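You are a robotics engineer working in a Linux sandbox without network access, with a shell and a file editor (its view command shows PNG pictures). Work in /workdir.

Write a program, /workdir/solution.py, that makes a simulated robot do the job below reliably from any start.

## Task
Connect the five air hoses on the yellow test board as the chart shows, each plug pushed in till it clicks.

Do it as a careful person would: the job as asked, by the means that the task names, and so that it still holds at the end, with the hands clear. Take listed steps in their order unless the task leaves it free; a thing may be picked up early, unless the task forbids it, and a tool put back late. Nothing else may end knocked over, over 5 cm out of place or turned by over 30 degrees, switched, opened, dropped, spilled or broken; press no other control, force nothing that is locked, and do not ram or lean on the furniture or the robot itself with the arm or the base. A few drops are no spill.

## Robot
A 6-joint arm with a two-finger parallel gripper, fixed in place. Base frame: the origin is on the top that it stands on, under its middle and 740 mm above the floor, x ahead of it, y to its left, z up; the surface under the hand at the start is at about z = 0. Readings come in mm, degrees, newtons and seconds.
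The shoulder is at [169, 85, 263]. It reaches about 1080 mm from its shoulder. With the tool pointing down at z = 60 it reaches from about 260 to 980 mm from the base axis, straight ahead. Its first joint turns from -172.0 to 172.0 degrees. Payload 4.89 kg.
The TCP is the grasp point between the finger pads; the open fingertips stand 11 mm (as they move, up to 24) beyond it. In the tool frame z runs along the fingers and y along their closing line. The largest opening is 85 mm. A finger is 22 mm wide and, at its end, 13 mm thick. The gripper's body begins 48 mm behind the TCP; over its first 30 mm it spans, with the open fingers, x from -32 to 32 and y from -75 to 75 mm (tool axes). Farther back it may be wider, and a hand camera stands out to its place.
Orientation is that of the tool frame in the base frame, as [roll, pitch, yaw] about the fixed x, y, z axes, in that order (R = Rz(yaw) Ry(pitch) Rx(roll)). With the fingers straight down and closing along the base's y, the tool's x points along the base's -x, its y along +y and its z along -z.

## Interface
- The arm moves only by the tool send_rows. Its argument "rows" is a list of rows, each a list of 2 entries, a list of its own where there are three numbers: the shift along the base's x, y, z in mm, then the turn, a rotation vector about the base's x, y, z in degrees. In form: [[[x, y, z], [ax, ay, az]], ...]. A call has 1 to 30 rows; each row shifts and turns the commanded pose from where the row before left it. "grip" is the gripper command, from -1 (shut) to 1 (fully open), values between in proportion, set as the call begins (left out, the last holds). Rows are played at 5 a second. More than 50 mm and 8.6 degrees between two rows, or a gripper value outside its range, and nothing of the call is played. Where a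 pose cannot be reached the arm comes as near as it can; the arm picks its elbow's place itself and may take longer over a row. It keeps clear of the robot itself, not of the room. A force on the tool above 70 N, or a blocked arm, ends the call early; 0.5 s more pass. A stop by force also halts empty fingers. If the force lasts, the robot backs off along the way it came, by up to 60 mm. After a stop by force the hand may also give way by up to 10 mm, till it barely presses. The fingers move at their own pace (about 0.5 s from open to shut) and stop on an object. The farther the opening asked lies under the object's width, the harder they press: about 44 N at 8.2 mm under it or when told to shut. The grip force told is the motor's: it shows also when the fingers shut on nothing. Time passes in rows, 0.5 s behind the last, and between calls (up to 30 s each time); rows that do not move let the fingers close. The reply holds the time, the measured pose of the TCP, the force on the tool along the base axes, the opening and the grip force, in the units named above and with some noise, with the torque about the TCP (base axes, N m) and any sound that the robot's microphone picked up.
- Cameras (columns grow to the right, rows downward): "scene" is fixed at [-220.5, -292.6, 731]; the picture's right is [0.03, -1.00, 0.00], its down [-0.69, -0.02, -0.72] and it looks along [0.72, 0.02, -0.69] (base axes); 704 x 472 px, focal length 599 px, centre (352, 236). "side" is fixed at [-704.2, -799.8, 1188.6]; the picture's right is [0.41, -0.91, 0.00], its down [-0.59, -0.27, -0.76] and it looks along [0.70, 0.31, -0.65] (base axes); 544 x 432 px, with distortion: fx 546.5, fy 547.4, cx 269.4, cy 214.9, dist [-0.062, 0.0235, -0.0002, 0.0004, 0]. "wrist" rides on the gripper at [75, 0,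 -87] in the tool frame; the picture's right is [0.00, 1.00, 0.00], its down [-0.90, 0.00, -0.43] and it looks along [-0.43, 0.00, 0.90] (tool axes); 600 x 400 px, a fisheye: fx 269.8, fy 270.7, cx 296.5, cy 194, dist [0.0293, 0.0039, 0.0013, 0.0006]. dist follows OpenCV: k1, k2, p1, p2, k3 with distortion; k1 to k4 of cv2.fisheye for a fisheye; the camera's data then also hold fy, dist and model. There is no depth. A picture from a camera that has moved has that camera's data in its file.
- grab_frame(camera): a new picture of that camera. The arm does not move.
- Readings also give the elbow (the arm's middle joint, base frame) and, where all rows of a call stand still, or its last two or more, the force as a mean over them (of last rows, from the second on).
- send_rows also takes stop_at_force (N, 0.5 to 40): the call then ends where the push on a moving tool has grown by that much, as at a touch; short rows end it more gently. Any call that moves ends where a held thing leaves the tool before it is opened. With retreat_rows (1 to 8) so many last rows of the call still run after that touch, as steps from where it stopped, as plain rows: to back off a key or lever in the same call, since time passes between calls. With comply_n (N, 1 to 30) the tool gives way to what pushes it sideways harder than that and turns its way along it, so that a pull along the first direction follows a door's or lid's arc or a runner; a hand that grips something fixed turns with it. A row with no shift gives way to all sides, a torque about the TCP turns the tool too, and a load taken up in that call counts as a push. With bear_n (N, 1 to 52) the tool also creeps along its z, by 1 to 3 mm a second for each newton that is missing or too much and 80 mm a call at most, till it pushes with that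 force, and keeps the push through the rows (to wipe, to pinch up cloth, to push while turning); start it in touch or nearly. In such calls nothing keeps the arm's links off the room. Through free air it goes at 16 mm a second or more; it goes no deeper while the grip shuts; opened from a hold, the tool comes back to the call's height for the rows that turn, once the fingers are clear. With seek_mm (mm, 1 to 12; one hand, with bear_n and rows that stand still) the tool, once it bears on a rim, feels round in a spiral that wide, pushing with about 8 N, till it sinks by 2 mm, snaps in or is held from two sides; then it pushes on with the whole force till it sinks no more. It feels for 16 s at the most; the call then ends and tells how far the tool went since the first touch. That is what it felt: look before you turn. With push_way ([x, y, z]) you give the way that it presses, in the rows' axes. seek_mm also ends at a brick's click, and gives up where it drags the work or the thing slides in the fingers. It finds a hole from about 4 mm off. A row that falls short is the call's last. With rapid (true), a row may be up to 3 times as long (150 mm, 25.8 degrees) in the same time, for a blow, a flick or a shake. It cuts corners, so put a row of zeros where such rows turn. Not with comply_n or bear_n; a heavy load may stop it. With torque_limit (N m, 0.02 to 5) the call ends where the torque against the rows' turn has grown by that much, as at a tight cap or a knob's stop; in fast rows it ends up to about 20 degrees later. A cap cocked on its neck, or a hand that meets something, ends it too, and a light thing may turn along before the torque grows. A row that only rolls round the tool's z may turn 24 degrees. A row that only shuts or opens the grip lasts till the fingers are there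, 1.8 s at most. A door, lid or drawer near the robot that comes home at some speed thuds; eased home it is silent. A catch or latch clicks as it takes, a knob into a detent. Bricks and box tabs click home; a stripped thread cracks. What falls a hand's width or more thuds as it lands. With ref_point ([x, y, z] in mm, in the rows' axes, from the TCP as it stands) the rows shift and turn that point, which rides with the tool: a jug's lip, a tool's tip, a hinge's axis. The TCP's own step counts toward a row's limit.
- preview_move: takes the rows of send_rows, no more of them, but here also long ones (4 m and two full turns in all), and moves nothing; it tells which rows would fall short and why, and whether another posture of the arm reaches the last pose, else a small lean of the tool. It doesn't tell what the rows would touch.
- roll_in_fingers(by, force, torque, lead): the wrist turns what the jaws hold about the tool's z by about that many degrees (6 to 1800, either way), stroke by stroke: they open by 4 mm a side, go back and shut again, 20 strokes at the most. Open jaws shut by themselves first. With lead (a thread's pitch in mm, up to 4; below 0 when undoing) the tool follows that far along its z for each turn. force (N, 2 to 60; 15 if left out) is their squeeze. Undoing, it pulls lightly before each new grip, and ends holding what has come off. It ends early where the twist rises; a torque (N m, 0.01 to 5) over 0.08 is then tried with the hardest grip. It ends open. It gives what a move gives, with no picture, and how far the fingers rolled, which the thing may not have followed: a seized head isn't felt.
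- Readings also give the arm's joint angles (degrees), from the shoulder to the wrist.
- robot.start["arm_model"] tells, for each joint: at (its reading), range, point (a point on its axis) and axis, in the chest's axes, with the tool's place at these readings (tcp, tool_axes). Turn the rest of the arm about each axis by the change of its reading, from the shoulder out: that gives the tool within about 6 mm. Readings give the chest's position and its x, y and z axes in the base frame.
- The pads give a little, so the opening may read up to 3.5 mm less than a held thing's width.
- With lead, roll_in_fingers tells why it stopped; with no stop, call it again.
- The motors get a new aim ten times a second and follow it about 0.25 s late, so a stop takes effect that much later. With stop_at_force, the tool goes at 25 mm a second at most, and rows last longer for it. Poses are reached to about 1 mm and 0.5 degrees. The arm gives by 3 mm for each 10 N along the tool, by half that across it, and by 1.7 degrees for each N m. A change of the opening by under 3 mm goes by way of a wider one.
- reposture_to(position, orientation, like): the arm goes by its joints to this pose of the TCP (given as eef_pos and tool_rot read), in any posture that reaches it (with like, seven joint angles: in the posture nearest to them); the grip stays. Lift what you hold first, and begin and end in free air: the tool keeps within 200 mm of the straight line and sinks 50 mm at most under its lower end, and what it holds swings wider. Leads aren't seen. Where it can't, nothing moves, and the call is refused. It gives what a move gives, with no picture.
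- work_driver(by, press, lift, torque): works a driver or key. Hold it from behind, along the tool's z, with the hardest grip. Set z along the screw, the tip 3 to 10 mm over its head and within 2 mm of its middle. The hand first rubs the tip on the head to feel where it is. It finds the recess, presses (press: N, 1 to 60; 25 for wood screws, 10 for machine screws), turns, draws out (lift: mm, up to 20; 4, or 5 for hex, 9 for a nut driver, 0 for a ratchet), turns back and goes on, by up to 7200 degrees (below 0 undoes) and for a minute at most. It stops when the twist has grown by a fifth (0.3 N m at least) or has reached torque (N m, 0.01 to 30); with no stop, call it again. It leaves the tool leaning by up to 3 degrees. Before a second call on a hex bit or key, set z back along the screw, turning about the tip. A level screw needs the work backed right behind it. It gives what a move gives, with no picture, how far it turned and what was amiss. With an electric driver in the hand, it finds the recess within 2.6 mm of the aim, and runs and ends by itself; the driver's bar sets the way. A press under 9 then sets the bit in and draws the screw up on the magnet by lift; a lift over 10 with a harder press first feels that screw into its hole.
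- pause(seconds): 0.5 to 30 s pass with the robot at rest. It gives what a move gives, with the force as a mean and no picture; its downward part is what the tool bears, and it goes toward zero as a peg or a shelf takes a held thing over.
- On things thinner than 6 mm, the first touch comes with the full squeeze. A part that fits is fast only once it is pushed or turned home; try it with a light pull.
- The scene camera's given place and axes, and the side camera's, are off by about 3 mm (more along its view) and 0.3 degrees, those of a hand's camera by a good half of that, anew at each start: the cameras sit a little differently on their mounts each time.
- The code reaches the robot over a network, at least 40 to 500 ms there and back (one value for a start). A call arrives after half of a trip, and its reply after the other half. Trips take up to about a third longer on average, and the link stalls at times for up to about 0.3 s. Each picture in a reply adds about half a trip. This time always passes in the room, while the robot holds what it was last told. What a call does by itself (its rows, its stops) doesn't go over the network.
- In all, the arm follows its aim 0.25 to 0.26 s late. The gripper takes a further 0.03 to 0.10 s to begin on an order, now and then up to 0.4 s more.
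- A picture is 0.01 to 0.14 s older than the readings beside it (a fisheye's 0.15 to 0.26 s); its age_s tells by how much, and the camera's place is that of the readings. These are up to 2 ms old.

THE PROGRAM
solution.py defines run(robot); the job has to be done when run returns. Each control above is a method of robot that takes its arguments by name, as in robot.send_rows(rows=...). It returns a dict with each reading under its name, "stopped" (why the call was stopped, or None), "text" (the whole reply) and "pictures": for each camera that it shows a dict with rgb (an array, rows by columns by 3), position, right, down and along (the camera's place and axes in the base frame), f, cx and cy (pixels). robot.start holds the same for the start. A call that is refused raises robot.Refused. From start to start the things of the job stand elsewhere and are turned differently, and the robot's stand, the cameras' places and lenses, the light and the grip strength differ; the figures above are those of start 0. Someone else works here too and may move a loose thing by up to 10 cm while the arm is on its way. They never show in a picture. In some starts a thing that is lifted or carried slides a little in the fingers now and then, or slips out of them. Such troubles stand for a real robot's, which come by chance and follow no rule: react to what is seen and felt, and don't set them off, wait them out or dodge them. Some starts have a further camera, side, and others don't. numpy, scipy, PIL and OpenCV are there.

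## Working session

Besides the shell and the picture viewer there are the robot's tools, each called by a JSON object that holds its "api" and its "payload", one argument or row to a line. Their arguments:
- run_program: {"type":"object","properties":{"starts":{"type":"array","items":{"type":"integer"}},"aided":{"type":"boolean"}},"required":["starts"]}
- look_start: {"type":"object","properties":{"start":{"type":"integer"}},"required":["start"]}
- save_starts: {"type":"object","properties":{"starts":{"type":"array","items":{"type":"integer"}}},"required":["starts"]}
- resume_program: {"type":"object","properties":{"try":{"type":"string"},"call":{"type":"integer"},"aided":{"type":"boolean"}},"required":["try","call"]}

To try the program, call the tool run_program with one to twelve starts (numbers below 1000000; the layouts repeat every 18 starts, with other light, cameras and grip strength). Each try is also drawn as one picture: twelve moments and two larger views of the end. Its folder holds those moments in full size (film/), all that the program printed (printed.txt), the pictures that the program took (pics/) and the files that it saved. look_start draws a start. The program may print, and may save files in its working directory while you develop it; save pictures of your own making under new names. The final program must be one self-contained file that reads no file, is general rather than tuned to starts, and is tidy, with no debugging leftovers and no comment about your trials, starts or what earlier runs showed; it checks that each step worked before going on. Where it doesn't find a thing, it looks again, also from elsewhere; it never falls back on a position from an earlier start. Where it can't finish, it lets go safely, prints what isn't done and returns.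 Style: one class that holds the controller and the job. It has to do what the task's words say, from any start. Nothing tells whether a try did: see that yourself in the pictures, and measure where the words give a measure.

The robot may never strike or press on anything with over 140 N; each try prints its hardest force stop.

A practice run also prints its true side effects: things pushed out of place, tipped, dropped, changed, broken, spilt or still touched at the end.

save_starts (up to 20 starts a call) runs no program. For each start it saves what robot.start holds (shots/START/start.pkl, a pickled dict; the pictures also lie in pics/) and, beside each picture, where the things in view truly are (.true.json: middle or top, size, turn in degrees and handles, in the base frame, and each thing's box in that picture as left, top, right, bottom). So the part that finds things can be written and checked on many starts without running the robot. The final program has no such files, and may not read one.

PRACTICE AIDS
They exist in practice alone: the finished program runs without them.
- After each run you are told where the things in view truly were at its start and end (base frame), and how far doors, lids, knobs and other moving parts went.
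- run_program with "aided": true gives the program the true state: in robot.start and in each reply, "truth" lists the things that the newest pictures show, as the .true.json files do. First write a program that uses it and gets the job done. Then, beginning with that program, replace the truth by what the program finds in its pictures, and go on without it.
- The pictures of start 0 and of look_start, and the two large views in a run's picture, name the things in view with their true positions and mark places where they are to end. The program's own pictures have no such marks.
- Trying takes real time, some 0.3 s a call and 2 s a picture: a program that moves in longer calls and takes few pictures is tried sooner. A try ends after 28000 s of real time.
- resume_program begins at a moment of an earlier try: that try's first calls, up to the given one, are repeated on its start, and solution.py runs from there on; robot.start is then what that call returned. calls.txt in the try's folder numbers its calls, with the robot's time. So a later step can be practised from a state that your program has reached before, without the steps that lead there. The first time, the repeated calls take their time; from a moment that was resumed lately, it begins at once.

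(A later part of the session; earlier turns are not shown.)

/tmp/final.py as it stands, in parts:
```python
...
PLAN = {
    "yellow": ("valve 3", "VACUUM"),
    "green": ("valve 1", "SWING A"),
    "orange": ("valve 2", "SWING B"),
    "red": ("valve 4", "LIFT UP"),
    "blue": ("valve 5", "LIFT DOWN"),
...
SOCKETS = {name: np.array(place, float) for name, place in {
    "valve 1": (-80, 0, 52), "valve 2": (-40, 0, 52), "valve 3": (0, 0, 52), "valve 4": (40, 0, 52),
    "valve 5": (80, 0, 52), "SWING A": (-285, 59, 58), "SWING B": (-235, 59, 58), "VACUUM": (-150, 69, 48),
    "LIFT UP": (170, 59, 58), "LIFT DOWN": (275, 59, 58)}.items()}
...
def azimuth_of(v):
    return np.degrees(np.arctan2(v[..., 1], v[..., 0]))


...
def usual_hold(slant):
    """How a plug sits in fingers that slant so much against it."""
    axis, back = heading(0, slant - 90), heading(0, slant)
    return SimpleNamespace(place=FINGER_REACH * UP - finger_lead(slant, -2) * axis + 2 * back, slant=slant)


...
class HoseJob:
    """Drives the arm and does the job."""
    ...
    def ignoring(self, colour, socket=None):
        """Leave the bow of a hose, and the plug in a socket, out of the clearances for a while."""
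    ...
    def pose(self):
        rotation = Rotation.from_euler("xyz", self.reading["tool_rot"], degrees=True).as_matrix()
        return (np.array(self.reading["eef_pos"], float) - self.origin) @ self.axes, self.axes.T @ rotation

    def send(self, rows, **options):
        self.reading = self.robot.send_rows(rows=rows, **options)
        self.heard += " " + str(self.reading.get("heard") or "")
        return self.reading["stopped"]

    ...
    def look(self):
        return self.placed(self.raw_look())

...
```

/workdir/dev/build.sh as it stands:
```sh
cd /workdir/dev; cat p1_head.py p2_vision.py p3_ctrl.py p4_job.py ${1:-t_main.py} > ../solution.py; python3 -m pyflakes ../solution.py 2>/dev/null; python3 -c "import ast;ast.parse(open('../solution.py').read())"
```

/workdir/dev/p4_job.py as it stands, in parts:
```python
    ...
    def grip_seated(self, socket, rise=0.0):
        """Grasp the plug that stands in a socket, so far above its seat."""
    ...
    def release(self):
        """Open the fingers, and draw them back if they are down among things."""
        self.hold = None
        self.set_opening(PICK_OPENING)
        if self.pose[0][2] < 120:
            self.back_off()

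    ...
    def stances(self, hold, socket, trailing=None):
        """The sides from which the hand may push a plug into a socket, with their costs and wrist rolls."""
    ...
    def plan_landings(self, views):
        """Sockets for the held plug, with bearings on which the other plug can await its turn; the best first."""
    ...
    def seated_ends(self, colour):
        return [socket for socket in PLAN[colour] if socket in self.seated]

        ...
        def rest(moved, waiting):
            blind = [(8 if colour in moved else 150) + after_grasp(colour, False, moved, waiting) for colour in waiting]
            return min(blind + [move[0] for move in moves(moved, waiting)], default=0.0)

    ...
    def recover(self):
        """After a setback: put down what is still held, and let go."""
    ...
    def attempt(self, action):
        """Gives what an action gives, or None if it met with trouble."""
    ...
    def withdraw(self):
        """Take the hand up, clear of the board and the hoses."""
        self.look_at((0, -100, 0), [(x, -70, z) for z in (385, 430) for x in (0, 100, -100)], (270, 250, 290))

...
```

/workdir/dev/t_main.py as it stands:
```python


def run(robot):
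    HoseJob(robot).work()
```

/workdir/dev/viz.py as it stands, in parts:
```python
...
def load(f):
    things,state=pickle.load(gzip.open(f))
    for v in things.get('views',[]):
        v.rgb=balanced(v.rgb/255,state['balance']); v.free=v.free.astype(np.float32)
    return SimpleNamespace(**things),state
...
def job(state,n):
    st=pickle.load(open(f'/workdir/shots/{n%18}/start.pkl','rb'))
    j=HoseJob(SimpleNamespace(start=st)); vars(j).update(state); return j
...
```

```bash
cd /workdir/dev; cat o50.py; sh build.sh; cat > o61.py <<'E'
import pickle,gzip,glob,re,sys,ast
from viz import *
for d in sorted(glob.glob('/workdir/runs/0%s_*'%sys.argv[1])):
    n=int(d.split('start')[1]); seen=set()
    surveys=sorted(glob.glob(d+'/k*_survey.pkl'))
    for k in sorted(glob.glob(d+'/k*_hold.pkl')):
        t,s=pickle.load(gzip.open(k)); c=t['hold'].colour
        if c in seen or c not in sys.argv[2:]: continue
        seen.add(c)
        sv,_=load([x for x in surveys if x<k][-1])
        j=job(s,n); j.note=lambda *a:None; j.bows.pop(c,None)
        P=j.plan_landings(sv.views); best={}
        for p in P: best.setdefault((p.socket,p.bearing>260),p)
        print(d[-12:],'L%2d'%(n%18),c,'sl %.0f'%j.hold.slant,' | '.join('%s %.0f az%.0f: %.0f'%(p.socket,p.bearing,p.azimuth,p.cost) for p in best.values()),flush=True)
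E
export OMP_NUM_THREADS=1 OPENBLAS_NUM_THREADS=1; (python3 o61.py 28 yellow green orange > /tmp/f1 & python3 o61.py 29 yellow green orange > /tmp/f2; wait); cat /tmp/f1 /tmp/f2 | sort -k4,4 -k2,3 | awk '{print}' | grep yellow;  cat /tmp/f1 /tmp/f2 | grep green;  cat /tmp/f1 /tmp/f2 | grep orange
```

```text
from viz import *
import re,os
for a in sys.argv[1:]:
    run,t=a.split(':'); t=int(t)
    fs=[f for f in sorted(glob.glob(f'../runs/{run}/k*')) if int(f.split('/k')[1][:4])<=t]
    S,_=load([f for f in fs if 'survey' in f][-1]); T,s=load([f for f in fs if 'take' in f][-1])
    j=job(s,int(run.split('start')[1])); j.note=lambda *a:print('   ',*[np.round(x,1) if isinstance(x,float) else x for x in a])
    c=T.plug.colour
    g=j.plan_grasp(T.plug,T.views,j.first_sequel(c),like=True)
    p,r=g.pose
    j.reading={**j.reading,'eef_pos':j.origin+j.axes@p,'tool_rot':Rotation.from_matrix(j.axes@r).as_euler('xyz',degrees=True)}
    pl,line=find_hose(S.views,c,j.table_edge); far=min(pl,key=lambda q:np.linalg.norm(q.centre-g.centre)).far_end
    j.hold=SimpleNamespace(colour=c,place=(g.centre-p)@r*(1,0,1),far_end=far,least=9,slant=np.degrees(np.arctan2(g.axis@r[:,0],g.axis@r[:,2]))); j.opening=14
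    print(a,c)
    for plan in j.plan_landings(S.views)[:7]:
        print(' ',{k:(round(float(v),1) if not isinstance(v,str) else v) for k,v in vars(plan).items()})
        spot=landing_spot(plan.socket,plan.bearing)
        way=j.steer(j.hanging_stages(spot,plan.facing,(300.0,245.0))+j.landing_stages(plan))
        pass
/028_start82 L10 yellow sl 42 valve 3 305 az155: 9 | VACUUM 275 az195: 31 | VACUUM 255 az195: 36 | valve 3 225 az155: 58
/028_start83 L11 yellow sl 42 valve 3 315 az150: 6 | VACUUM 295 az205: 29 | VACUUM 255 az195: 36 | valve 3 205 az280: 59
029_start101 L11 yellow sl 42 valve 3 315 az155: 6 | VACUUM 295 az205: 29 | VACUUM 255 az195: 36 | valve 3 205 az280: 58
029_start103 L13 yellow sl 42 valve 3 215 az395: 15 | valve 3 325 az155: 15 | VACUUM 315 az260: 120 | VACUUM 255 az335: 297
/028_start86 L14 yellow sl 49 valve 3 305 az160: 20 | valve 3 225 az160: 70 | VACUUM 315 az255: 125 | VACUUM 225 az295: 296
/028_start87 L15 yellow sl 42 valve 3 315 az160: 15 | valve 3 225 az160: 71 | VACUUM 315 az260: 119 | VACUUM 255 az330: 295
/028_start88 L16 yellow sl 49 valve 3 305 az160: 21 | VACUUM 295 az210: 33 | VACUUM 255 az205: 44 | valve 3 205 az290: 54
029_start106 L16 yellow sl 49 valve 3 305 az160: 21 | VACUUM 295 az210: 34 | VACUUM 255 az205: 44 | valve 3 205 az290: 55
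/028_start72 L 0 yellow sl 42 valve 3 215 az390: 11 | valve 3 325 az215: 35 | VACUUM 315 az250: 67 | VACUUM 255 az345: 86
/029_start90 L 0 yellow sl 42 valve 3 215 az390: 11 | valve 3 325 az215: 35 | VACUUM 315 az250: 67 | VACUUM 255 az345: 86
029_start108 L 0 yellow sl 42 valve 3 215 az390: 11 | valve 3 325 az215: 35 | VACUUM 315 az250: 67 | VACUUM 255 az345: 85
/028_start73 L 1 yellow sl 42 valve 3 215 az395: 11 | valve 3 315 az215: 32 | VACUUM 315 az250: 66 | VACUUM 255 az345: 89
/029_start91 L 1 yellow sl 42 valve 3 215 az395: 12 | valve 3 315 az215: 32 | VACUUM 315 az250: 66 | VACUUM 255 az345: 89
029_start109 L 1 yellow sl 42 valve 3 215 az395: 12 | valve 3 315 az215: 32 | VACUUM 315 az250: 65 | VACUUM 255 az345: 88
/028_start74 L 2 yellow sl 49 valve 3 305 az160: 21 | valve 3 225 az160: 72 | VACUUM 315 az255: 130 | VACUUM 255 az315: 295
/029_start92 L 2 yellow sl 49 valve 3 305 az160: 21 | valve 3 235 az160: 68 | VACUUM 315 az255: 130 | VACUUM 255 az315: 295
/028_start57 L 3 yellow sl 42 valve 3 225 az395: 11 | valve 3 315 az155: 12 | VACUUM 315 az260: 120 | VACUUM 255 az330: 294
/028_start76 L 4 yellow sl 42 valve 3 325 az150: 7 | VACUUM 275 az195: 32 | VACUUM 255 az195: 40 | valve 3 205 az280: 56
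/029_start94 L 4 yellow sl 56 valve 3 305 az190: 18 | VACUUM 295 az210: 34 | VACUUM 255 az210: 49 | valve 3 205 az290: 55
/029_start95 L 5 yellow sl 42 valve 3 225 az395: 15 | valve 3 315 az160: 15 | VACUUM 315 az260: 119 | VACUUM 255 az330: 295
/028_start63 L 9 yellow sl 42 valve 3 305 az215: 34 | VACUUM 315 az250: 71 | VACUUM 255 az345: 90 | valve 3 235 az205: 135
/028_start81 L 9 yellow sl 42 valve 3 305 az215: 34 | VACUUM 315 az250: 69 | VACUUM 255 az345: 91 | valve 3 235 az205: 147
/029_start99 L 9 yellow sl 42 valve 3 305 az215: 34 | VACUUM 315 az250: 69 | VACUUM 255 az345: 89 | valve 3 235 az205: 136
029_start117 L 9 yellow sl 42 valve 3 305 az215: 35 | VACUUM 315 az250: 69 | VACUUM 255 az345: 92 | valve 3 235 az205: 151
/028_start57 L 3 green sl 42 valve 1 325 az245: 50 | SWING A 305 az295: 130 | valve 1 235 az395: 162 | SWING A 235 az310: 339
/028_start63 L 9 green sl 49 valve 1 315 az225: 48 | SWING A 275 az335: 114 | SWING A 255 az335: 123 | valve 1 235 az340: 205
/028_start72 L 0 green sl 49 valve 1 325 az225: 52 | SWING A 275 az335: 114 | SWING A 255 az335: 123 | valve 1 235 az340: 205
/028_start73 L 1 green sl 42 valve 1 325 az230: 47 | SWING A 265 az340: 110 | SWING A 255 az340: 117 | valve 1 225 az340: 206
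/028_start74 L 2 green sl 42 valve 1 325 az245: 51 | SWING A 305 az295: 132 | valve 1 235 az395: 166 | SWING A 235 az310: 339
/028_start76 L 4 green sl 42 valve 1 325 az220: 19 | SWING A 315 az250: 54 | valve 1 205 az290: 65 | SWING A 255 az250: 122
/028_start81 L 9 green sl 49 valve 1 315 az225: 49 | SWING A 275 az335: 116 | SWING A 255 az335: 125 | valve 1 235 az340: 207
/028_start82 L10 green sl 56 valve 1 305 az210: 21 | SWING A 315 az240: 50 | valve 1 235 az200: 87 | SWING A 255 az240: 106
/028_start83 L11 green sl 42 valve 1 315 az220: 21 | SWING A 305 az235: 45 | SWING A 255 az235: 89 | valve 1 235 az195: 97
/028_start86 L14 green sl 42 valve 1 325 az245: 53 | SWING A 305 az295: 129 | valve 1 235 az395: 165 | SWING A 235 az315: 339
/028_start87 L15 green sl 42 valve 1 325 az245: 49 | SWING A 305 az295: 130 | valve 1 225 az395: 179 | SWING A 235 az310: 339
/028_start88 L16 green sl 56 valve 1 325 az215: 23 | SWING A 315 az240: 48 | valve 1 235 az200: 91 | SWING A 255 az240: 105
029_start101 L11 green sl 42 valve 1 315 az220: 21 | SWING A 305 az235: 45 | SWING A 255 az235: 89 | valve 1 235 az195: 98
029_start103 L13 green sl 42 valve 1 325 az245: 51 | SWING A 305 az295: 129 | valve 1 235 az395: 161 | SWING A 235 az310: 340
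029_start106 L16 green sl 56 valve 1 325 az215: 23 | SWING A 315 az240: 48 | valve 1 235 az200: 91 | SWING A 255 az240: 106
029_start108 L 0 green sl 42 valve 1 325 az230: 52 | SWING A 285 az340: 104 | SWING A 255 az340: 116 | valve 1 235 az335: 200
029_start109 L 1 green sl 42 valve 1 325 az230: 47 | SWING A 265 az340: 110 | SWING A 255 az340: 117 | valve 1 225 az335: 198
029_start117 L 9 green sl 49 valve 1 315 az225: 49 | SWING A 275 az335: 116 | SWING A 255 az335: 124 | valve 1 235 az340: 206
/029_start90 L 0 green sl 49 valve 1 325 az225: 51 | SWING A 275 az335: 113 | SWING A 255 az335: 122 | valve 1 235 az340: 203
/029_start91 L 1 green sl 42 valve 1 325 az230: 47 | SWING A 265 az340: 110 | SWING A 255 az340: 117 | valve 1 225 az340: 207
/029_start92 L 2 green sl 42 valve 1 325 az245: 51 | SWING A 305 az295: 133 | valve 1 235 az395: 163 | SWING A 235 az310: 340
/029_start94 L 4 green sl 42 valve 1 325 az215: 23 | SWING A 315 az250: 54 | valve 1 205 az290: 65 | SWING A 255 az250: 122
/029_start95 L 5 green sl 49 valve 1 325 az245: 52 | SWING A 315 az295: 122 | valve 1 235 az385: 144 | SWING A 225 az310: 352
/029_start99 L 9 green sl 49 valve 1 315 az225: 48 | SWING A 275 az335: 114 | SWING A 255 az335: 123 | valve 1 235 az340: 203
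/028_start57 L 3 orange sl 49 valve 2 325 az255: 70 | SWING B 305 az275: 118 | valve 2 235 az285: 258 | SWING B 225 az130: inf
/028_start63 L 9 orange sl 49 valve 2 325 az255: 83 | SWING B 315 az255: 103 | valve 2 235 az285: 221 | SWING B 235 az255: 384
/028_start72 L 0 orange sl 49 valve 2 325 az255: 83 | valve 2 235 az285: 221 | SWING B 285 az355: 551 | SWING B 255 az355: 572
/028_start73 L 1 orange sl 49 valve 2 325 az255: 84 | SWING B 315 az255: 104 | valve 2 235 az285: 227 | SWING B 235 az255: 385
/028_start74 L 2 orange sl 49 valve 2 325 az255: 66 | SWING B 305 az275: 121 | valve 2 235 az285: 258 | SWING B 225 az130: inf
/028_start76 L 4 orange sl 49 valve 2 325 az255: 52 | SWING B 315 az250: 64 | valve 2 205 az285: 69 | SWING B 255 az250: 129
/028_start81 L 9 orange sl 49 valve 2 325 az255: 84 | SWING B 315 az255: 104 | valve 2 235 az285: 221 | SWING B 235 az255: 385
/028_start82 L10 orange sl 49 SWING B 315 az250: 64 | valve 2 325 az255: 65 | valve 2 205 az285: 69 | SWING B 255 az250: 129
/028_start83 L11 orange sl 49 SWING B 315 az250: 64 | valve 2 325 az255: 65 | valve 2 205 az285: 69 | SWING B 255 az250: 129
/028_start86 L14 orange sl 49 valve 2 325 az255: 68 | SWING B 305 az275: 118 | valve 2 235 az285: 259 | SWING B 225 az130: inf
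/028_start87 L15 orange sl 49 valve 2 325 az250: 61 | SWING B 305 az275: 115 | valve 2 235 az290: 269 | SWING B 225 az130: inf
/028_start88 L16 orange sl 49 SWING B 315 az250: 63 | valve 2 325 az250: 65 | valve 2 205 az285: 69 | SWING B 255 az250: 129
029_start101 L11 orange sl 49 SWING B 315 az250: 64 | valve 2 325 az255: 65 | valve 2 205 az285: 69 | SWING B 255 az250: 129
029_start103 L13 orange sl 49 valve 2 325 az255: 68 | SWING B 305 az275: 115 | valve 2 235 az285: 262 | SWING B 225 az130: inf
029_start106 L16 orange sl 49 valve 2 325 az255: 64 | SWING B 315 az250: 64 | valve 2 205 az285: 69 | SWING B 255 az250: 129
029_start108 L 0 orange sl 49 valve 2 325 az255: 84 | SWING B 315 az255: 102 | valve 2 235 az285: 221 | SWING B 235 az255: 385
029_start109 L 1 orange sl 49 valve 2 325 az255: 84 | valve 2 235 az280: 228 | SWING B 285 az355: 551 | SWING B 255 az355: 565
029_start117 L 9 orange sl 49 valve 2 325 az255: 84 | SWING B 315 az255: 104 | valve 2 235 az285: 222 | SWING B 235 az255: 385
/029_start90 L 0 orange sl 49 valve 2 325 az255: 83 | SWING B 315 az255: 102 | valve 2 235 az285: 220 | SWING B 235 az255: 384
/029_start91 L 1 orange sl 49 valve 2 325 az255: 84 | SWING B 315 az255: 103 | valve 2 235 az285: 227 | SWING B 235 az255: 385
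/029_start92 L 2 orange sl 49 valve 2 325 az255: 66 | SWING B 305 az275: 119 | valve 2 235 az285: 258 | SWING B 225 az130: inf
/029_start94 L 4 orange sl 49 valve 2 325 az255: 53 | SWING B 315 az250: 65 | valve 2 205 az285: 70 | SWING B 255 az250: 130
/029_start95 L 5 orange sl 49 valve 2 325 az255: 69 | SWING B 305 az275: 118 | valve 2 235 az285: 266 | SWING B 225 az130: inf
/029_start99 L 9 orange sl 49 valve 2 325 az255: 84 | SWING B 315 az255: 105 | valve 2 235 az285: 222 | SWING B 235 az255: 385
```

```bash
cd /workdir/runs; cat 02[4-9]_*/log.txt | grep MISHAP | cut -d' ' -f2- | sed -E 's/[-0-9.]+//g; s/(yellow|green|orange|red|blue)/C/g' | cut -c1-110 | sort | uniq -c | sort -rn | head -50; grep -l "left the\|slipped\|leaves" 0*/log.txt | head -20
```

```text
     48 MISHAP rock VACUUM   [] None
     29 MISHAP free end not at once 
     23 MISHAP no click VACUUM
     22 MISHAP sweep C       
     22 MISHAP rock SWING B   [] None
     21 MISHAP rock valve    ['snap'] None
     19 MISHAP KeyError('C')
     16 MISHAP RuntimeError("the C hose can't be swept to a better spot")
     14 MISHAP rock LIFT DOWN   ['snap'] None
     13 MISHAP RuntimeError('no clear way for the arm')
     12 MISHAP rock LIFT UP   [] None
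     10 MISHAP rock SWING B   ['snap'] None
     10 MISHAP replug C
     10 MISHAP RuntimeError('the fingers did not get the C plug')
      9 MISHAP no click SWING B
      7 MISHAP RuntimeError('the C plug has turned in the fingers')
      6 MISHAP not seen C
      5 MISHAP rock valve    [] None
      5 MISHAP rock LIFT UP   ['snap'] None
      5 MISHAP no click LIFT UP
      5 MISHAP missing ['C']
      5 MISHAP RuntimeError('the C plug sits badly in the fingers')
      4 MISHAP rock VACUUM   ['snap'] None
      4 MISHAP heard ['thud']
      4 MISHAP RuntimeError('no clear way back to the table')
      4 MISHAP RuntimeError('a move ended early (the arm fell short)')
      3 MISHAP rock SWING A   ['snap'] None
      3 MISHAP rock LIFT DOWN   [] None
      3 MISHAP forced pinch C [, , ] [, ]  [, , , , , , , ]
      2 MISHAP press again valve  
      2 MISHAP press again SWING B 
      2 MISHAP no click valve 
      2 MISHAP forced pinch C [, , ] [, ]  [, , , ]
      2 MISHAP RuntimeError('a move ended early (stopped in row : the held thing left the tool; the commanded pose is 
      2 MISHAP RuntimeError("too few of the board's sockets could be seen")
      1 MISHAP press again VACUUM 
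      1 MISHAP no click LIFT DOWN
      1 MISHAP forced pinch C [, , ] [, ]  [, , , , ]
      1 MISHAP forced pinch C [, , ] [, ]  [, , , , , , , , , , ]
      1 MISHAP forced pinch C [, , ] [, ]  [, , , , , , , , , , , ]
      1 MISHAP RuntimeError('the plug did not click into VACUUM')
      1 MISHAP RuntimeError('the plug did not click into SWING B')
      1 MISHAP RuntimeError('the plug did not click into LIFT UP')
014_start3/log.txt
019_start7/log.txt
020_start0/log.txt
020_start1/log.txt
021_start9/log.txt
026_start61/log.txt
028_start74/log.txt
```

```bash
cd /workdir/runs; grep -H -A3 "put down\|regrasp" 02[4-9]_*/log.txt | grep -v "steer\|lane" | cut -c1-170 | head -60; grep -h "move ended early" 0*/log.txt | cut -c1-200 | sed -E 's/^\[[0-9]+\] //' | sort | uniq -c
```

```text
025_start19/log.txt:[423] put down 327.0
025_start19/log.txt-[444] landed [17.12, -2.45, 18.0] 328.48 280.79
025_start19/log.txt-[457]  plug [157.0, -145.4, 16.5] [322.0, 43.0, -27.0] [0.12, 0.12, 0.1] 0.12 1.0 true off [-0.4, -0.1, -0.1, -1.2, 0.5]
025_start19/log.txt-[457] grasp 31.91 {}
--
025_start45/log.txt:[496] put down 309.0
025_start45/log.txt-[515] landed [3.92, 3.71, 18.0] 310.17 264.64
025_start45/log.txt-[527]  plug [168.6, -200.0, 19.4] [314.0, 53.0, -40.0] [0.12, 0.13, 0.12] 0.56 1.0 true off [-1.3, 0.3, -0.1, 3.0, 2.1]
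025_start45/log.txt-[527] grasp 5.35 {}
--
025_start50/log.txt:[770] put down 315.0
025_start50/log.txt-[790] landed [-4.11, 8.99, 18.0] 315.77 255.76
025_start50/log.txt-[802]  plug [180.2, -178.3, 15.9] [344.0, 48.0, 32.0] [0.15, 0.14, 0.17] 0.58 1.0 true off [-5.1, -5.0, -3.2, -1.7, 0.5]
025_start50/log.txt-[802] grasp 31.55 {'orange': 11}
--
025_start50/log.txt:[1646] put down 225.0
025_start50/log.txt-[1663] landed [7.85, 4.27, 18.0] 225.57 256.44
025_start50/log.txt-[1676]  plug [-180.1, -183.9, 20.1] [260.0, 54.0, -7.0] [0.19, 0.18, 0.23] 0.29 1.0 true off [-2.8, -4.8, -4.5, 0.0, 1.1]
025_start50/log.txt-[1676] grasp 2.32 {}
--
025_start50/log.txt:[1812] put down 225.0
025_start50/log.txt-[1829] landed [5.84, 15.04, 18.0] 223.51 250.32
025_start50/log.txt-[1838] MISHAP0 not seen yellow
025_start50/log.txt-[1849]  plug [-180.9, -171.7, 18.2] [271.0, 66.0, 8.0] [0.17, 0.15, 0.24] 0.5 1.0 true off [-3.6, -5.3, -1.1, -0.3, 3.6]
--
025_start50/log.txt:[1997] put down 225.0
025_start50/log.txt-[2014] landed [4.42, 8.28, 18.0] 224.39 256.03
025_start50/log.txt-[2022] MISHAP0 not seen yellow
025_start50/log.txt-[2033]  plug [-182.2, -177.9, 19.3] [265.0, 65.0, 3.0] [0.17, 0.17, 0.18] 0.44 1.0 true off [-3.9, -5.1, -1.8, 2.0, 0.0]
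--
028_start63/log.txt:[937] put down 309.0
028_start63/log.txt-[957] landed [-5.89, 27.72, 18.0] 312.07 240.1
028_start63/log.txt-[966]  plug [121.6, -179.2, 19.9] [336.0, 59.0, -7.0] [0.13, 0.12] 0.34 1.0 true off [-1.5, 0.2, 0.3, 1.4, 2.5]
028_start63/log.txt-[966] dear 192.23 63.96 {}
--
029_start103/log.txt:[754] put down 225.0
029_start103/log.txt-[773] landed [-7.7, -3.07, 18.0] 224.31 272.63
029_start103/log.txt-[784]  plug [-156.3, -184.3, 10.1] [241.0, 36.0, 10.0] [0.23, 0.19, 0.45] 0.61 1.0 true off [-1.5, -2.8, 8.1, -3.3, -5.6]
029_start103/log.txt-[793]  plug [-160.3, -186.7, 16.2] [236.0, 44.0, 5.0] [0.14, 0.11, 0.12] 0.5 1.0 true off [-1.2, -0.4, 1.0, 0.6, 2.2]
--
029_start109/log.txt:[316] put down 327.0
029_start109/log.txt-[337] landed [23.25, -3.47, 18.0] 328.95 286.55
029_start109/log.txt-[348]  plug [162.8, -146.8, 16.6] [334.0, 42.0, -25.0] [0.12, 0.12, 0.11] 0.09 1.0 true off [-0.1, 1.0, 0.3, 1.2, 0.1]
029_start109/log.txt-[348] grasp 26.24 {}
--
029_start92/log.txt:[415] put down 315.0
029_start92/log.txt-[436] landed [14.8, -11.98, 18.0] 315.4 283.94
029_start92/log.txt-[448]  plug [200.1, -197.3, 15.7] [306.0, 42.0, -11.0] [0.14, 0.16, 0.13] 0.66 1.0 true off [-0.7, 0.4, 0.4, 0.5, 1.3]
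029_start92/log.txt-[448] grasp 11.16 {'green': 3}
--
029_start95/log.txt:[493] put down 321.0
029_start95/log.txt-[514] landed [6.35, -0.42, 18.0] 321.78 270.22
029_start95/log.txt-[525]  plug [170.4, -166.2, 16.4] [312.0, 44.0, -6.0] [0.12, 0.14, 0.11] 0.53 1.0 true off [-2.0, -0.2, -0.2, -0.3, 2.2]
029_start95/log.txt-[525] grasp 29.49 {}
      1 MISHAP RuntimeError('a move ended early (stopped in row 12: the held thing left the tool; the commanded pose is now the measure
      1 MISHAP RuntimeError('a move ended early (stopped in row 2: the held thing left the tool; the commanded pose is now the measured
      1 MISHAP RuntimeError('a move ended early (stopped in row 8: the held thing left the tool; the commanded pose is now the measured
      1 MISHAP RuntimeError('a move ended early (stopped in row 9: the held thing left the tool; the commanded pose is now the measured
     26 MISHAP RuntimeError('a move ended early (the arm fell short)')
      1 MISHAP a move ended early (stopped in row 10: the held thing left the tool; the commanded pose is now the measured one)
      1 MISHAP a move ended early (stopped in row 12: the arm was blocked (upper arm on something outside); the commanded pose is now t
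      1 MISHAP a move ended early (stopped in row 12: the held thing left the tool; the commanded pose is now the measured one)
      1 MISHAP a move ended early (stopped in row 3: the held thing left the tool; the commanded pose is now the measured one)
      2 MISHAP a move ended early (stopped in row 5: the held thing left the tool; the commanded pose is now the measured one)
      1 MISHAP a move ended early (stopped in row 9: the held thing left the tool; the commanded pose is now the measured one)
      3 MISHAP a move ended early (the arm fell short)
```

```bash
cd /workdir/dev; cat t_chart.py | head -30; cat > t_swivel.py <<'E'


def run(robot):
    j = HoseJob(robot)
    while len(j.seated_ends("yellow")) < 2:
        if j.attempt(j.step) is None:
            j.recover()
    def show(tag):
        j.look()
        T = [(t["name"], t["centre"], t.get("yaw"), t.get("top_z")) for t in j.truth or [] if "yellow" in t["name"]]
        print(tag, j.reading["torque"], j.reading["force"], j.reading["opening"], j.heard, T)
    show("before")
    for s in PLAN["yellow"]:
        with j.ignoring("yellow", s):
            st = j.stances(usual_hold(42), s, azimuth_of(j.bows["yellow"][10] - SOCKETS[s]) if "yellow" in j.bows else None)
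        print(s, [(int(a), int(min(c, 999))) for a, c in zip(st.azimuths, st.costs)][::2])
    socket = "valve 3"
    j.grip_seated(socket)
    j.rest(3)
    show("gripped")
    for k in range(12):
        p, r = j.pose
        j.send([[[0, 0, 0], [0, 0, -2.5]]] * 2 + [[[0, 0, 0], [0, 0, 0]]] * 2, ref_point=(j.axes @ (SOCKETS[socket] - p)).tolist(), torque_limit=0.25)
        print(k, round(azimuth_of(j.pose[1][:, 0]), 1), j.reading["torque"], j.reading["force"], j.reading["opening"], j.reading["stopped"], j.heard)
        if j.reading["stopped"] or abs(j.reading["torque"][2]) > 0.4:
            break
    show("turned")
    j.release()
    show("released")
    j.withdraw()
    show("end")
E
sh build.sh t_swivel.py
```

```text
def run(robot):
    j = HoseJob(robot)
    def chart():
        r = robot.grab_frame(camera="scene")
        print(round(j.reading["time_s"]), j.reading["eef_pos"], j.reading["joint angles"][0], [(t["centre"], t["yaw"]) for t in r["truth"] if "chart" in t["name"]])
    chart()
    p, r = j.pose
    j.move([(np.r_[p[:2], 450.0], r)]); chart()
    a0 = azimuth_of(p - j.arm.pivot)
    for a in list(np.arange(a0, -62, -8.0)) + [-40, -20, 0]:
        j.move([(j.arm.pivot * (1, 1, 0) + 450 * heading(a) + 450 * UP, r)], 20.0); chart()
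```

{"api": "run_program", "payload": {
  "starts": [83],
  "aided": true
}}

```text
start 83: the program ran to its end; ended at 529 s after 210 calls; force stops 0; side effects: none; picture: runs/033_start83/film.png
truly, at the start (base frame, mm): green air hose middle [728.0, -37.0, 4.0]; green hose plug middle [537.0, -35.0, 7.0], turned 179.0 degrees; green hose plug middle [919.0, -39.0, 7.0], turned 173.0 degrees; orange air hose middle [785.0, -174.0, 4.0]; orange hose plug middle [594.0, -174.0, 7.0], turned 173.0 degrees; orange hose plug middle [976.0, -172.0, 7.0], turned 176.0 degrees; yellow air hose middle [860.0, -70.0, 4.0]; yellow hose plug middle [671.0, -93.0, 7.0], turned -180.0 degrees; yellow hose plug middle [1050.0, -46.0, 7.0], turned -177.0 degrees; red air hose middle [834.0, 8.0, 4.0]; red hose plug middle [643.0, 6.0, 7.0], turned -166.0 degrees; red hose plug middle [1025.0, 10.0, 7.0], turned 162.0 degrees; blue air hose middle [772.0, -137.0, 4.0]; blue hose plug middle [581.0, -135.0, 7.0], turned -167.0 degrees; blue hose plug middle [963.0, -137.0, 7.0], turned 158.0 degrees
truly, at the end (base frame, mm): green air hose middle [727.0, -35.0, 4.0]; green hose plug middle [536.0, -33.0, 7.0], turned -179.0 degrees; green hose plug middle [918.0, -39.0, 7.0], turned 177.0 degrees; orange air hose middle [785.0, -173.0, 4.0]; orange hose plug middle [594.0, -174.0, 7.0], turned 179.0 degrees; orange hose plug middle [976.0, -170.0, 7.0], turned -177.0 degrees; yellow air hose middle [703.0, 94.0, 153.0]; yellow hose plug middle [780.0, 71.0, 61.0], turned -85.0 degrees; yellow hose plug middle [630.0, 139.0, 57.0], turned -102.0 degrees; red air hose middle [904.0, 136.0, 135.0]; red hose plug middle [950.0, 130.0, 67.0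], turned 129.0 degrees; red hose plug middle [821.0, 71.0, 62.0], turned -75.0 degrees; blue air hose middle [968.0, 123.0, 141.0]; blue hose plug middle [861.0, 71.0, 61.0], turned 119.0 degrees; blue hose plug middle [1055.0, 130.0, 67.0], turned -101.0 degrees; air plan chart middle [839.0, 322.0, 133.0], turned 0.0 degrees
30, 1), (240, 0), (250, 1), (260, 2), (270, 4), (280, 999), (290, 999), (300, 999), (310, 999), (320, 999), (330, 999), (340, 999), (350, 999), (360, 999), (370, 999), (380, 999), (390, 999), (400, 999), (410, 999)]
VACUUM [(130, 999), (140, 999), (150, 999), (160, 999), (170, 999), (180, 999), (190, 999), (200, 6), (210, 2), (220, 2), (230, 2), (240, 2), (250, 0), (260, 0), (270, 0), (280, 0), (290, 0), (300, 0), (310, 2), (320, 3), (330, 999), (340, 999), (350, 999), (360, 999), (370, 999), (380, 999), (390, 999), (400, 999), (410, 999)]
gripped [0.01, 0.05, 0.01] [-1.9, 0.8, -0.5] 14.7   snap           [('yellow air hose', [709.0, 88.0, 150.0], None, 197.0), ('yellow hose plug', [780.0, 71.0, 61.0], -23.0, None), ('yellow hose plug', [630.0, 139.0, 57.0], -102.0, None)]
0 -119.8 [0.03, 0.0, 0.0] [-2.1, -0.6, 0.7] 14.7 None   snap           
1 -124.9 [-0.03, -0.01, -0.02] [-0.4, 0.1, -0.3] 14.7 None   snap            
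2 -129.8 [0.05, 0.02, 0.02] [-0.6, 1.9, 0.5] 14.7 None   snap             
3 -134.9 [0.0, 0.02, 0.01] [-1.0, 1.5, 0.7] 14.7 None   snap              
4 -139.6 [0.02, 0.06, 0.0] [-1.8, 0.9, 0.1] 14.7 None   snap               
5 -145.0 [-0.03, 0.02, -0.01] [-1.8, 0.6, 0.3] 14.7 None   snap                
6 -150.0 [-0.05, 0.09, 0.01] [-3.1, -0.8, 0.9] 14.7 None   snap                 
7 -155.0 [-0.08, -0.03, -0.05] [-1.7, -0.8, -0.5] 14.7 None   snap                  
8 -159.8 [-0.04, 0.11, 0.03] [-4.3, -1.1, -0.1] 13.9 None   snap                   
9 -164.8 [-0.02, 0.12, 0.03] [-3.2, 0.1, 0.1] 13.9 None   snap                    
10 -169.9 [0.01, 0.16, 0.02] [-5.0, 0.3, -0.9] 13.9 None   snap                     
11 -174.8 [0.0, 0.08, 0.01] [-2.7, 0.9, -0.1] 13.9 None   snap                      
turned [0.0, 0.08, 0.01] [-2.7, 0.9, -0.1] 13.9   snap                        [('yellow air hose', [705.0, 103.0, 154.0], None, 205.0), ('yellow hose plug', [780.0, 71.0, 61.0], -84.0, None), ('yellow hose plug', [630.0, 139.0, 57.0], -102.0, None)]
released [0.01, 0.01, -0.05] [0.0, -0.2, -0.4] 26.1   snap                           [('yellow air hose', [703.0, 97.0, 154.0], None, 204.0), ('yellow hose plug', [780.0, 71.0, 61.0], -85.0, None), ('yellow hose plug', [630.0, 139.0, 57.0], -102.0, None)]
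end [0.02, 0.02, 0.05] [0.1, -0.1, 0.0] 26.1   snap                             [('yellow air hose', [703.0, 94.0, 153.0], None, 202.0), ('yellow hose plug', [780.0, 71.0, 61.0], -85.0, None), ('yellow hose plug', [630.0, 139.0, 57.0], -102.0, None)]
```

```bash
cd /workdir/dev; python3 final.py
```

```text
attributes never read: set()
undefined: set()
unknown self.x: set()
1800 lines
```

```bash
cd /workdir/runs; grep -H -B14 -A6 "no clear way back" 02[4-9]_*/log.txt | cut -c1-190 | grep -v "push \|seek\|press " | head -90
```

```text
025_start50/log.txt-[878] MISHAP0 no click VACUUM
025_start50/log.txt-[882]  plug [-150.7, 69.6, 89.1] [-90.0, 90.0, 0.0] [14.2] -7.36 0.83 true off [-11.2, -0.3, -10.2, 0.1, -30.4]
025_start50/log.txt-[896] feel 1 False 14.67
025_start50/log.txt-[896] lean 13.01 0.6 66.74
025_start50/log.txt-[909] feel 1 False 13.43
025_start50/log.txt-[909] lean 18.01 0.0 66.74
025_start50/log.txt-[909] MISHAP RuntimeError('the yellow plug has turned in the fingers')
025_start50/log.txt-[910] steer fails at 11 11
025_start50/log.txt-[910] steer fails at 11 11
025_start50/log.txt-[910] steer fails at 11 11
025_start50/log.txt-[910] steer fails at 11 11
025_start50/log.txt-[910] steer fails at 11 11
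025_start50/log.txt-[910] steer fails at 11 11
025_start50/log.txt:[910] MISHAP RuntimeError('no clear way back to the table')
025_start50/log.txt-[925] landed [-190.92, -65.0, 18.0] 269.91 249.18
025_start50/log.txt-[937]  plug [-2.2, -252.7, 17.5] [267.0, 50.0, 7.0] [0.16, 0.16, 0.15] 0.57 1.0 true off [-1.7, -6.6, -0.3, -0.7, 2.5]
025_start50/log.txt-[937] grasp 1.96 {}
025_start50/log.txt-[944] hold 14.0 22.1 [-1.23, 0.0, 20.25] 41.95
025_start50/log.txt-[944] steer 14.3 [267, 264, 272, 279, 276, 273, 271, 268, 270] 9.0
025_start50/log.txt-[953]  plug [-150.1, 70.6, 88.7] [-90.0, 90.0, 0.0] [14.0] -0.31 0.9 true off [-0.6, 0.1, -0.2, -3.0, 3.0]
--
025_start50/log.txt-[985] MISHAP0 no click VACUUM
025_start50/log.txt-[989]  plug [-150.6, 68.7, 88.4] [-89.0, 90.0, 0.0] [14.0] -5.21 0.83 true off [-6.9, 0.6, -4.1, -2.7, -39.0]
025_start50/log.txt-[1003] feel 1 False 13.33
025_start50/log.txt-[1003] lean 13.01 1.0 65.41
025_start50/log.txt-[1017] feel 1 False 13.7
025_start50/log.txt-[1017] lean 18.01 0.0 65.41
025_start50/log.txt-[1017] MISHAP RuntimeError('the yellow plug has turned in the fingers')
025_start50/log.txt-[1018] steer fails at 11 11
025_start50/log.txt-[1018] steer fails at 11 11
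025_start50/log.txt-[1018] steer fails at 11 11
025_start50/log.txt-[1018] steer fails at 11 11
025_start50/log.txt-[1018] steer fails at 11 11
025_start50/log.txt-[1018] steer fails at 11 11
025_start50/log.txt:[1018] MISHAP RuntimeError('no clear way back to the table')
025_start50/log.txt-[1032] landed [-56.88, 25.22, 18.0] 256.56 246.52
025_start50/log.txt-[1043]  plug [-57.5, -239.5, 17.6] [243.0, 51.0, -3.0] [0.18, 0.22, 0.12] 0.66 1.0 true off [-1.0, -6.4, 0.6, -0.9, 3.0]
025_start50/log.txt-[1043] grasp 5.64 {}
025_start50/log.txt-[1050] hold 14.0 21.9 [-3.43, 0.0, 21.06] 49.24
025_start50/log.txt-[1050] steer 13.74 [255, 264, 273, 272, 270, 269, 268, 267, 265] 8.1
025_start50/log.txt-[1059]  plug [-149.1, 69.5, 88.8] [-94.0, 90.0, 0.0] [14.0] -3.28 0.79 true off [-2.4, -0.1, -1.4, -2.8, 3.2]
--
025_start50/log.txt-[1155] MISHAP0 no click VACUUM
025_start50/log.txt-[1158]  plug [-149.6, 69.8, 88.7] [-94.0, 90.0, 0.0] [14.0] -2.63 0.86 true off [-4.6, -0.6, -2.0, -2.3, -29.0]
025_start50/log.txt-[1172] feel 1 False 12.71
025_start50/log.txt-[1172] lean 13.01 0.6 64.81
025_start50/log.txt-[1185] feel 1 False 14.06
025_start50/log.txt-[1185] lean 18.01 0.0 64.81
025_start50/log.txt-[1185] MISHAP RuntimeError('the yellow plug has turned in the fingers')
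025_start50/log.txt-[1187] steer fails at 11 11
025_start50/log.txt-[1187] steer fails at 11 11
025_start50/log.txt-[1187] steer fails at 11 11
025_start50/log.txt-[1187] steer fails at 11 11
025_start50/log.txt-[1187] steer fails at 11 11
025_start50/log.txt-[1187] steer fails at 11 11
025_start50/log.txt:[1187] MISHAP RuntimeError('no clear way back to the table')
025_start50/log.txt-[1201] landed [15.62, 3.55, 18.0] 259.75 258.32
025_start50/log.txt-[1201] MISHAP0 replug yellow
025_start50/log.txt-[1201] grip seated valve 3 0.0 3.96 42.0 160.0
025_start50/log.txt-[1212] hold 18.1 21.5 [-0.35, 0.0, 22.09] 42.1
025_start50/log.txt-[1212] MISHAP0 heard ['thud']
025_start50/log.txt-[1214] landing 19.84 valve 3 335.0 0.0
--
025_start50/log.txt-[1422] MISHAP0 no click VACUUM
025_start50/log.txt-[1426]  plug [-150.6, 68.4, 88.3] [-90.0, 90.0, 0.0] [13.9] -5.76 0.83 true off [-6.0, 0.6, -2.4, -0.1, -42.0]
025_start50/log.txt-[1440] feel 1 False 12.92
025_start50/log.txt-[1440] lean 13.01 1.0 62.9
025_start50/log.txt-[1453] feel 1 False 13.02
025_start50/log.txt-[1453] lean 18.01 0.0 62.9
025_start50/log.txt-[1453] MISHAP RuntimeError('the yellow plug has turned in the fingers')
025_start50/log.txt-[1455] steer fails at 11 11
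025_start50/log.txt-[1455] steer fails at 11 11
025_start50/log.txt-[1455] steer fails at 11 11
025_start50/log.txt-[1455] steer fails at 11 11
025_start50/log.txt-[1455] steer fails at 11 11
025_start50/log.txt-[1455] steer fails at 11 11
025_start50/log.txt:[1455] MISHAP RuntimeError('no clear way back to the table')
025_start50/log.txt-[1470] landed [-2.77, 84.17, 18.0] 199.23 227.4
025_start50/log.txt-[1482]  plug [-216.7, -76.6, 13.2] [134.0, 31.0, -6.0] [0.26, 0.28, 0.42] 0.94 1.0 true off [2.0, -3.7, 2.2, -0.7, -2.7]
025_start50/log.txt-[1492]  plug [-220.8, -73.7, 14.0] [131.0, 35.0, 6.0] [0.21, 0.16, 0.23] 0.75 1.0 true off [-1.6, -4.7, -0.8, 1.3, 0.5]
025_start50/log.txt-[1492] grasp 8.89 {}
025_start50/log.txt-[1499] hold 13.9 22.0 [-2.37, -0.0, 19.03] 35.24
025_start50/log.txt-[1499] steer 31.35 [174, 209, 244, 269, 264, 270, 265, 270, 270] 6.9
```

```bash
cd /workdir/runs; for f in 02[89]_*/log.txt 026_*/log.txt; do n=$(grep -c "MISHAP" $f); echo "$f $n: $(grep MISHAP $f | cut -d' ' -f1,3-6 | sed -E 's/RuntimeError//; s/[-0-9]+\.[0-9]+//g' | tr '\n' ';' | cut -c1-420)"; done
```

```text
028_start57/log.txt 1: [767] rock LIFT DOWN 14;
028_start63/log.txt 15: [826] rock SWING B 0;[830] rock SWING B 0;[831] no click SWING B;[857] rock SWING B 8;[861] rock SWING B 5;[863] no click SWING B;[890] rock SWING B 10;[894] rock SWING B 7;[896] no click SWING B;[927] rock SWING B 5;[930] rock SWING B 1;[932] no click SWING B;[935] ('the plug did not;[966] sweep orange  ;[1154] free end not at;
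028_start72/log.txt 5: [440] free end not at;[451] replug blue;[535] sweep blue  ;[569] free end not at;[579] replug blue;
028_start73/log.txt 3: [455] sweep orange  ;[775] free end not at;[852] rock LIFT DOWN 14;
028_start74/log.txt 2: [152] ('a move ended early;[929] rock LIFT DOWN 14;
028_start76/log.txt 0: 
028_start81/log.txt 1: [809] free end not at;
028_start82/log.txt 2: [152] sweep red  ;[801] ("the orange hose can't;
028_start83/log.txt 3: [810] ("the orange hose can't;[831] ("the orange hose can't;[845] free end not at;
028_start86/log.txt 1: [338] rock valve 3 6;
028_start87/log.txt 2: [82] ('the fingers did not;[814] free end not at;
028_start88/log.txt 27: [196] rock LIFT UP 14;[200] rock LIFT UP 14;[381] rock VACUUM 14 ;[385] rock VACUUM 14 ;[492] rock valve 1 14;[687] ("the orange hose can't;[909] rock LIFT DOWN 13;[918] ('a move ended early;[938] KeyError('blue');[959] KeyError('blue');[979] KeyError('blue');[999] KeyError('blue');[1019] KeyError('blue');[1039] KeyError('blue');[1060] KeyError('blue');[1080] KeyError('blue');[1101] KeyError('blue');[1121] KeyError('
029_start101/log.txt 10: [763] free end not at;[785] ("the orange hose can't;[806] ("the orange hose can't;[825] ("the orange hose can't;[838] replug orange;[921] sweep orange  ;[964] ("the orange hose can't;[985] ("the orange hose can't;[995] free end not at;[1010] replug orange;
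029_start103/log.txt 15: [635] rock LIFT UP 14;[639] rock LIFT UP 14;[641] no click LIFT UP;[670] rock LIFT UP 14;[674] rock LIFT UP 14;[676] no click LIFT UP;[706] rock LIFT UP 14;[710] rock LIFT UP 14;[712] no click LIFT UP;[743] rock LIFT UP 14;[747] rock LIFT UP 14;[749] no click LIFT UP;[752] ('the plug did not;[836] rock LIFT UP 14;[1002] rock LIFT DOWN 14;
029_start106/log.txt 9: [109] rock valve 4 9;[136] ("the red hose can't;[194] rock LIFT UP 14;[198] rock LIFT UP 14;[200] no click LIFT UP;[231] rock LIFT UP 14;[336] free end not at;[489] rock valve 1 14;[676] sweep orange  ;
029_start108/log.txt 2: [476] rock LIFT DOWN 14;[745] sweep orange  ;
029_start109/log.txt 3: [314] ('the green plug sits;[580] rock SWING B 7;[907] rock LIFT DOWN 14;
029_start117/log.txt 4: [741] sweep blue  ;[766] free end not at;[791] replug blue;[868] sweep blue  ;
029_start90/log.txt 2: [818] rock SWING B 6;[822] rock SWING B 2;
029_start91/log.txt 3: [422] free end not at;[508] rock SWING B 4;[758] sweep blue  ;
029_start92/log.txt 2: [196] free end not at;[413] ('the yellow plug sits;
029_start94/log.txt 2: [175] not seen red;[752] not seen orange;
029_start95/log.txt 3: [491] ('the orange plug sits;[668] rock valve 4 11;[671] rock valve 4 9;
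029_start99/log.txt 7: [689] rock valve 2 14;[881] sweep blue  ;[924] sweep blue  ;[954] sweep blue  ;[974] free end not at;[1009] replug blue;[1096] sweep blue  ;
026_start50/log.txt 3: [324] free end not at;[482] rock valve 3 9;[636] free end not at;
026_start56/log.txt 2: [355] ('a move ended early;[359] ('a move ended early;
026_start57/log.txt 13: [1] ('no clear way for;[5] ('no clear way for;[9] ('no clear way for;[13] ('no clear way for;[17] ('no clear way for;[21] ('no clear way for;[25] ('no clear way for;[29] ('no clear way for;[33] ('no clear way for;[37] ('no clear way for;[41] ('no clear way for;[45] ('no clear way for;[49] ('no clear way for;
026_start58/log.txt 3: [488] sweep yellow  ;[578] rock VACUUM 14 ;[716] rock SWING A 14;
026_start59/log.txt 2: [197] rock VACUUM 14 ;[714] rock LIFT UP 14;
026_start60/log.txt 0: 
026_start61/log.txt 2: [416] ('a move ended early;[913] rock SWING B 8;
026_start63/log.txt 6: [197] missing ['orange'];[285] missing ['yellow'];[466] rock VACUUM 14 ;[765] sweep orange  ;[952] free end not at;[979] sweep blue  ;
026_start65/log.txt 17: [136] rock valve 4 10;[140] rock valve 4 9;[142] no click valve 4;[771] ("the orange hose can't;[790] ("the orange hose can't;[809] ("the orange hose can't;[820] free end not at;[830] replug orange;[894] free end not at;[919] ("the orange hose can't;[930] free end not at;[962] sweep orange  ;[987] free end not at;[1015] not seen orange;[1022] ("the orange hose can't;[1030] replug orange;[1156] press again VACUUM ;
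026_start66/log.txt 2: [524] rock VACUUM 14 ;[805] free end not at;
026_start67/log.txt 2: [647] sweep red  ;[907] rock LIFT DOWN 14;
026_start69/log.txt 6: [175] missing ['red'];[334] rock VACUUM 14 ;[338] rock VACUUM 14 ;[340] no click VACUUM;[828] free end not at;[915] rock SWING B 13;
```

```bash
cd /workdir/runs; awk -F'[][]' '$2>=575 && $2<=845' 029_start103/log.txt | cut -c1-190
```

```text
[579] landed [36.78, -46.92, 18.0] 229.73 270.52
[590]  plug [-136.2, -199.8, 11.7] [258.0, 35.0, 5.0] [0.21, 0.25, 0.3] 0.52 0.74 true off [-2.8, 0.5, 7.5, -4.0, -13.4]
[590] grasp 15.58 {'blue': 21}
[596] hold 14.0 34.4 [-0.18, 0.0, 21.38] 49.06
[596] steer 14.53 [256, 253, 251, 248, 255, 263, 270, 277, 285] 10.2
[608]  plug [171.7, 57.5, 97.8] [-75.0, 90.0, 0.0] [14.0] -1.72 0.91 true off [-2.7, -0.2, 7.4, -1.9, -15.5]
[617] feel 1 True 4.6
[617] lean 7.54 1.0 56.6
[622] push True 3.32 [-0.03, -1.72] [3.3, -2.1, 1.6] []
[631] seek  it sank and bears again, or is h 5.25 [-1.07, -3.59] []
[635] MISHAP0 rock LIFT UP 14 6.02 [] None
[639] MISHAP0 rock LIFT UP 14 6.88 [] None
[641] press True 7.05 [-1.7, 3.8, 1.3] []
[641] MISHAP0 no click LIFT UP
[644]  plug [169.8, 58.5, 98.6] [-75.0, 90.0, 0.0] [14.0] -0.31 0.9 true off [-0.9, 0.2, 5.4, -0.4, -21.5]
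[653] feel 1 True -0.6
[653] lean -5.98 1.0 50.62
[658] push True 2.94 [-0.64, 0.3] [0.7, -0.3, 0.1] []
[666] seek  it sank and bears again, or is h 7.1 [-0.34, -1.38] []
[670] MISHAP0 rock LIFT UP 14 8.0 [] None
[674] MISHAP0 rock LIFT UP 14 8.26 [] None
[676] press True 8.13 [-1.1, -0.1, 1.1] []
[676] MISHAP0 no click LIFT UP
[679]  plug [170.4, 60.0, 99.4] [-75.0, 90.0, 0.0] [14.0] -0.9 0.96 true off [-2.2, -0.0, 3.9, -1.2, -19.0]
[688] feel 1 True -0.75
[688] lean 8.77 1.0 59.39
[692] push True 2.59 [-0.27, -0.38] [0.9, -1.7, 0.2] []
[703] seek  it sank and bears again, or is h 4.34 [-1.58, -1.82] []
[706] MISHAP0 rock LIFT UP 14 5.16 [] None
[710] MISHAP0 rock LIFT UP 14 5.33 [] None
[712] press True 6.23 [-2.0, 4.8, 0.3] []
[712] MISHAP0 no click LIFT UP
[716]  plug [169.9, 58.6, 99.6] [-75.0, 90.0, 0.0] [14.0] 1.23 0.95 true off [0.1, 0.6, 7.7, 0.2, -25.0]
[725] feel 1 True 2.54
[725] lean -0.84 1.0 58.55
[730] push True 3.37 [-0.51, -0.25] [0.9, 0.2, 0.5] []
[739] seek  it sank and bears again, or is h 6.43 [1.1, -3.83] []
[743] MISHAP0 rock LIFT UP 14 7.08 [] None
[747] MISHAP0 rock LIFT UP 14 7.01 [] None
[749] press True 6.44 [-1.6, 5.0, 2.8] []
[749] MISHAP0 no click LIFT UP
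[752] MISHAP RuntimeError('the plug did not click into LIFT UP')
[754] steer 15.9 [277, 269, 261, 253, 246, 238, 230, 223, 225, 225, 225] 11.4
[754] put down 225.0
[773] landed [-7.7, -3.07, 18.0] 224.31 272.63
[784]  plug [-156.3, -184.3, 10.1] [241.0, 36.0, 10.0] [0.23, 0.19, 0.45] 0.61 1.0 true off [-1.5, -2.8, 8.1, -3.3, -5.6]
[793]  plug [-160.3, -186.7, 16.2] [236.0, 44.0, 5.0] [0.14, 0.11, 0.12] 0.5 1.0 true off [-1.2, -0.4, 1.0, 0.6, 2.2]
[793] grasp 8.34 {'blue': 4}
[800] hold 14.4 33.2 [-1.52, 0.0, 22.28] 41.85
[800] steer 14.1 [241, 239, 237, 245, 253, 261, 269, 276, 285] 10.8
[811]  plug [169.1, 58.7, 99.2] [-75.0, 90.0, 0.0] [14.4] 0.09 0.83 true off [-0.3, 0.4, 3.6, -0.0, -0.0]
[822] feel 1 True 3.51
[822] lean 5.75 1.0 47.6
[826] push True 0.93 [-0.89, -0.15] [0.0, -0.5, 0.1] []
[832] seek  it sank and bears again, or is h 7.71 [-0.84, -0.75] []
[836] MISHAP0 rock LIFT UP 14 11.6 ['snap'] None
[838] press True 11.46 [-0.2, 4.0, -1.1] ['snap']
```

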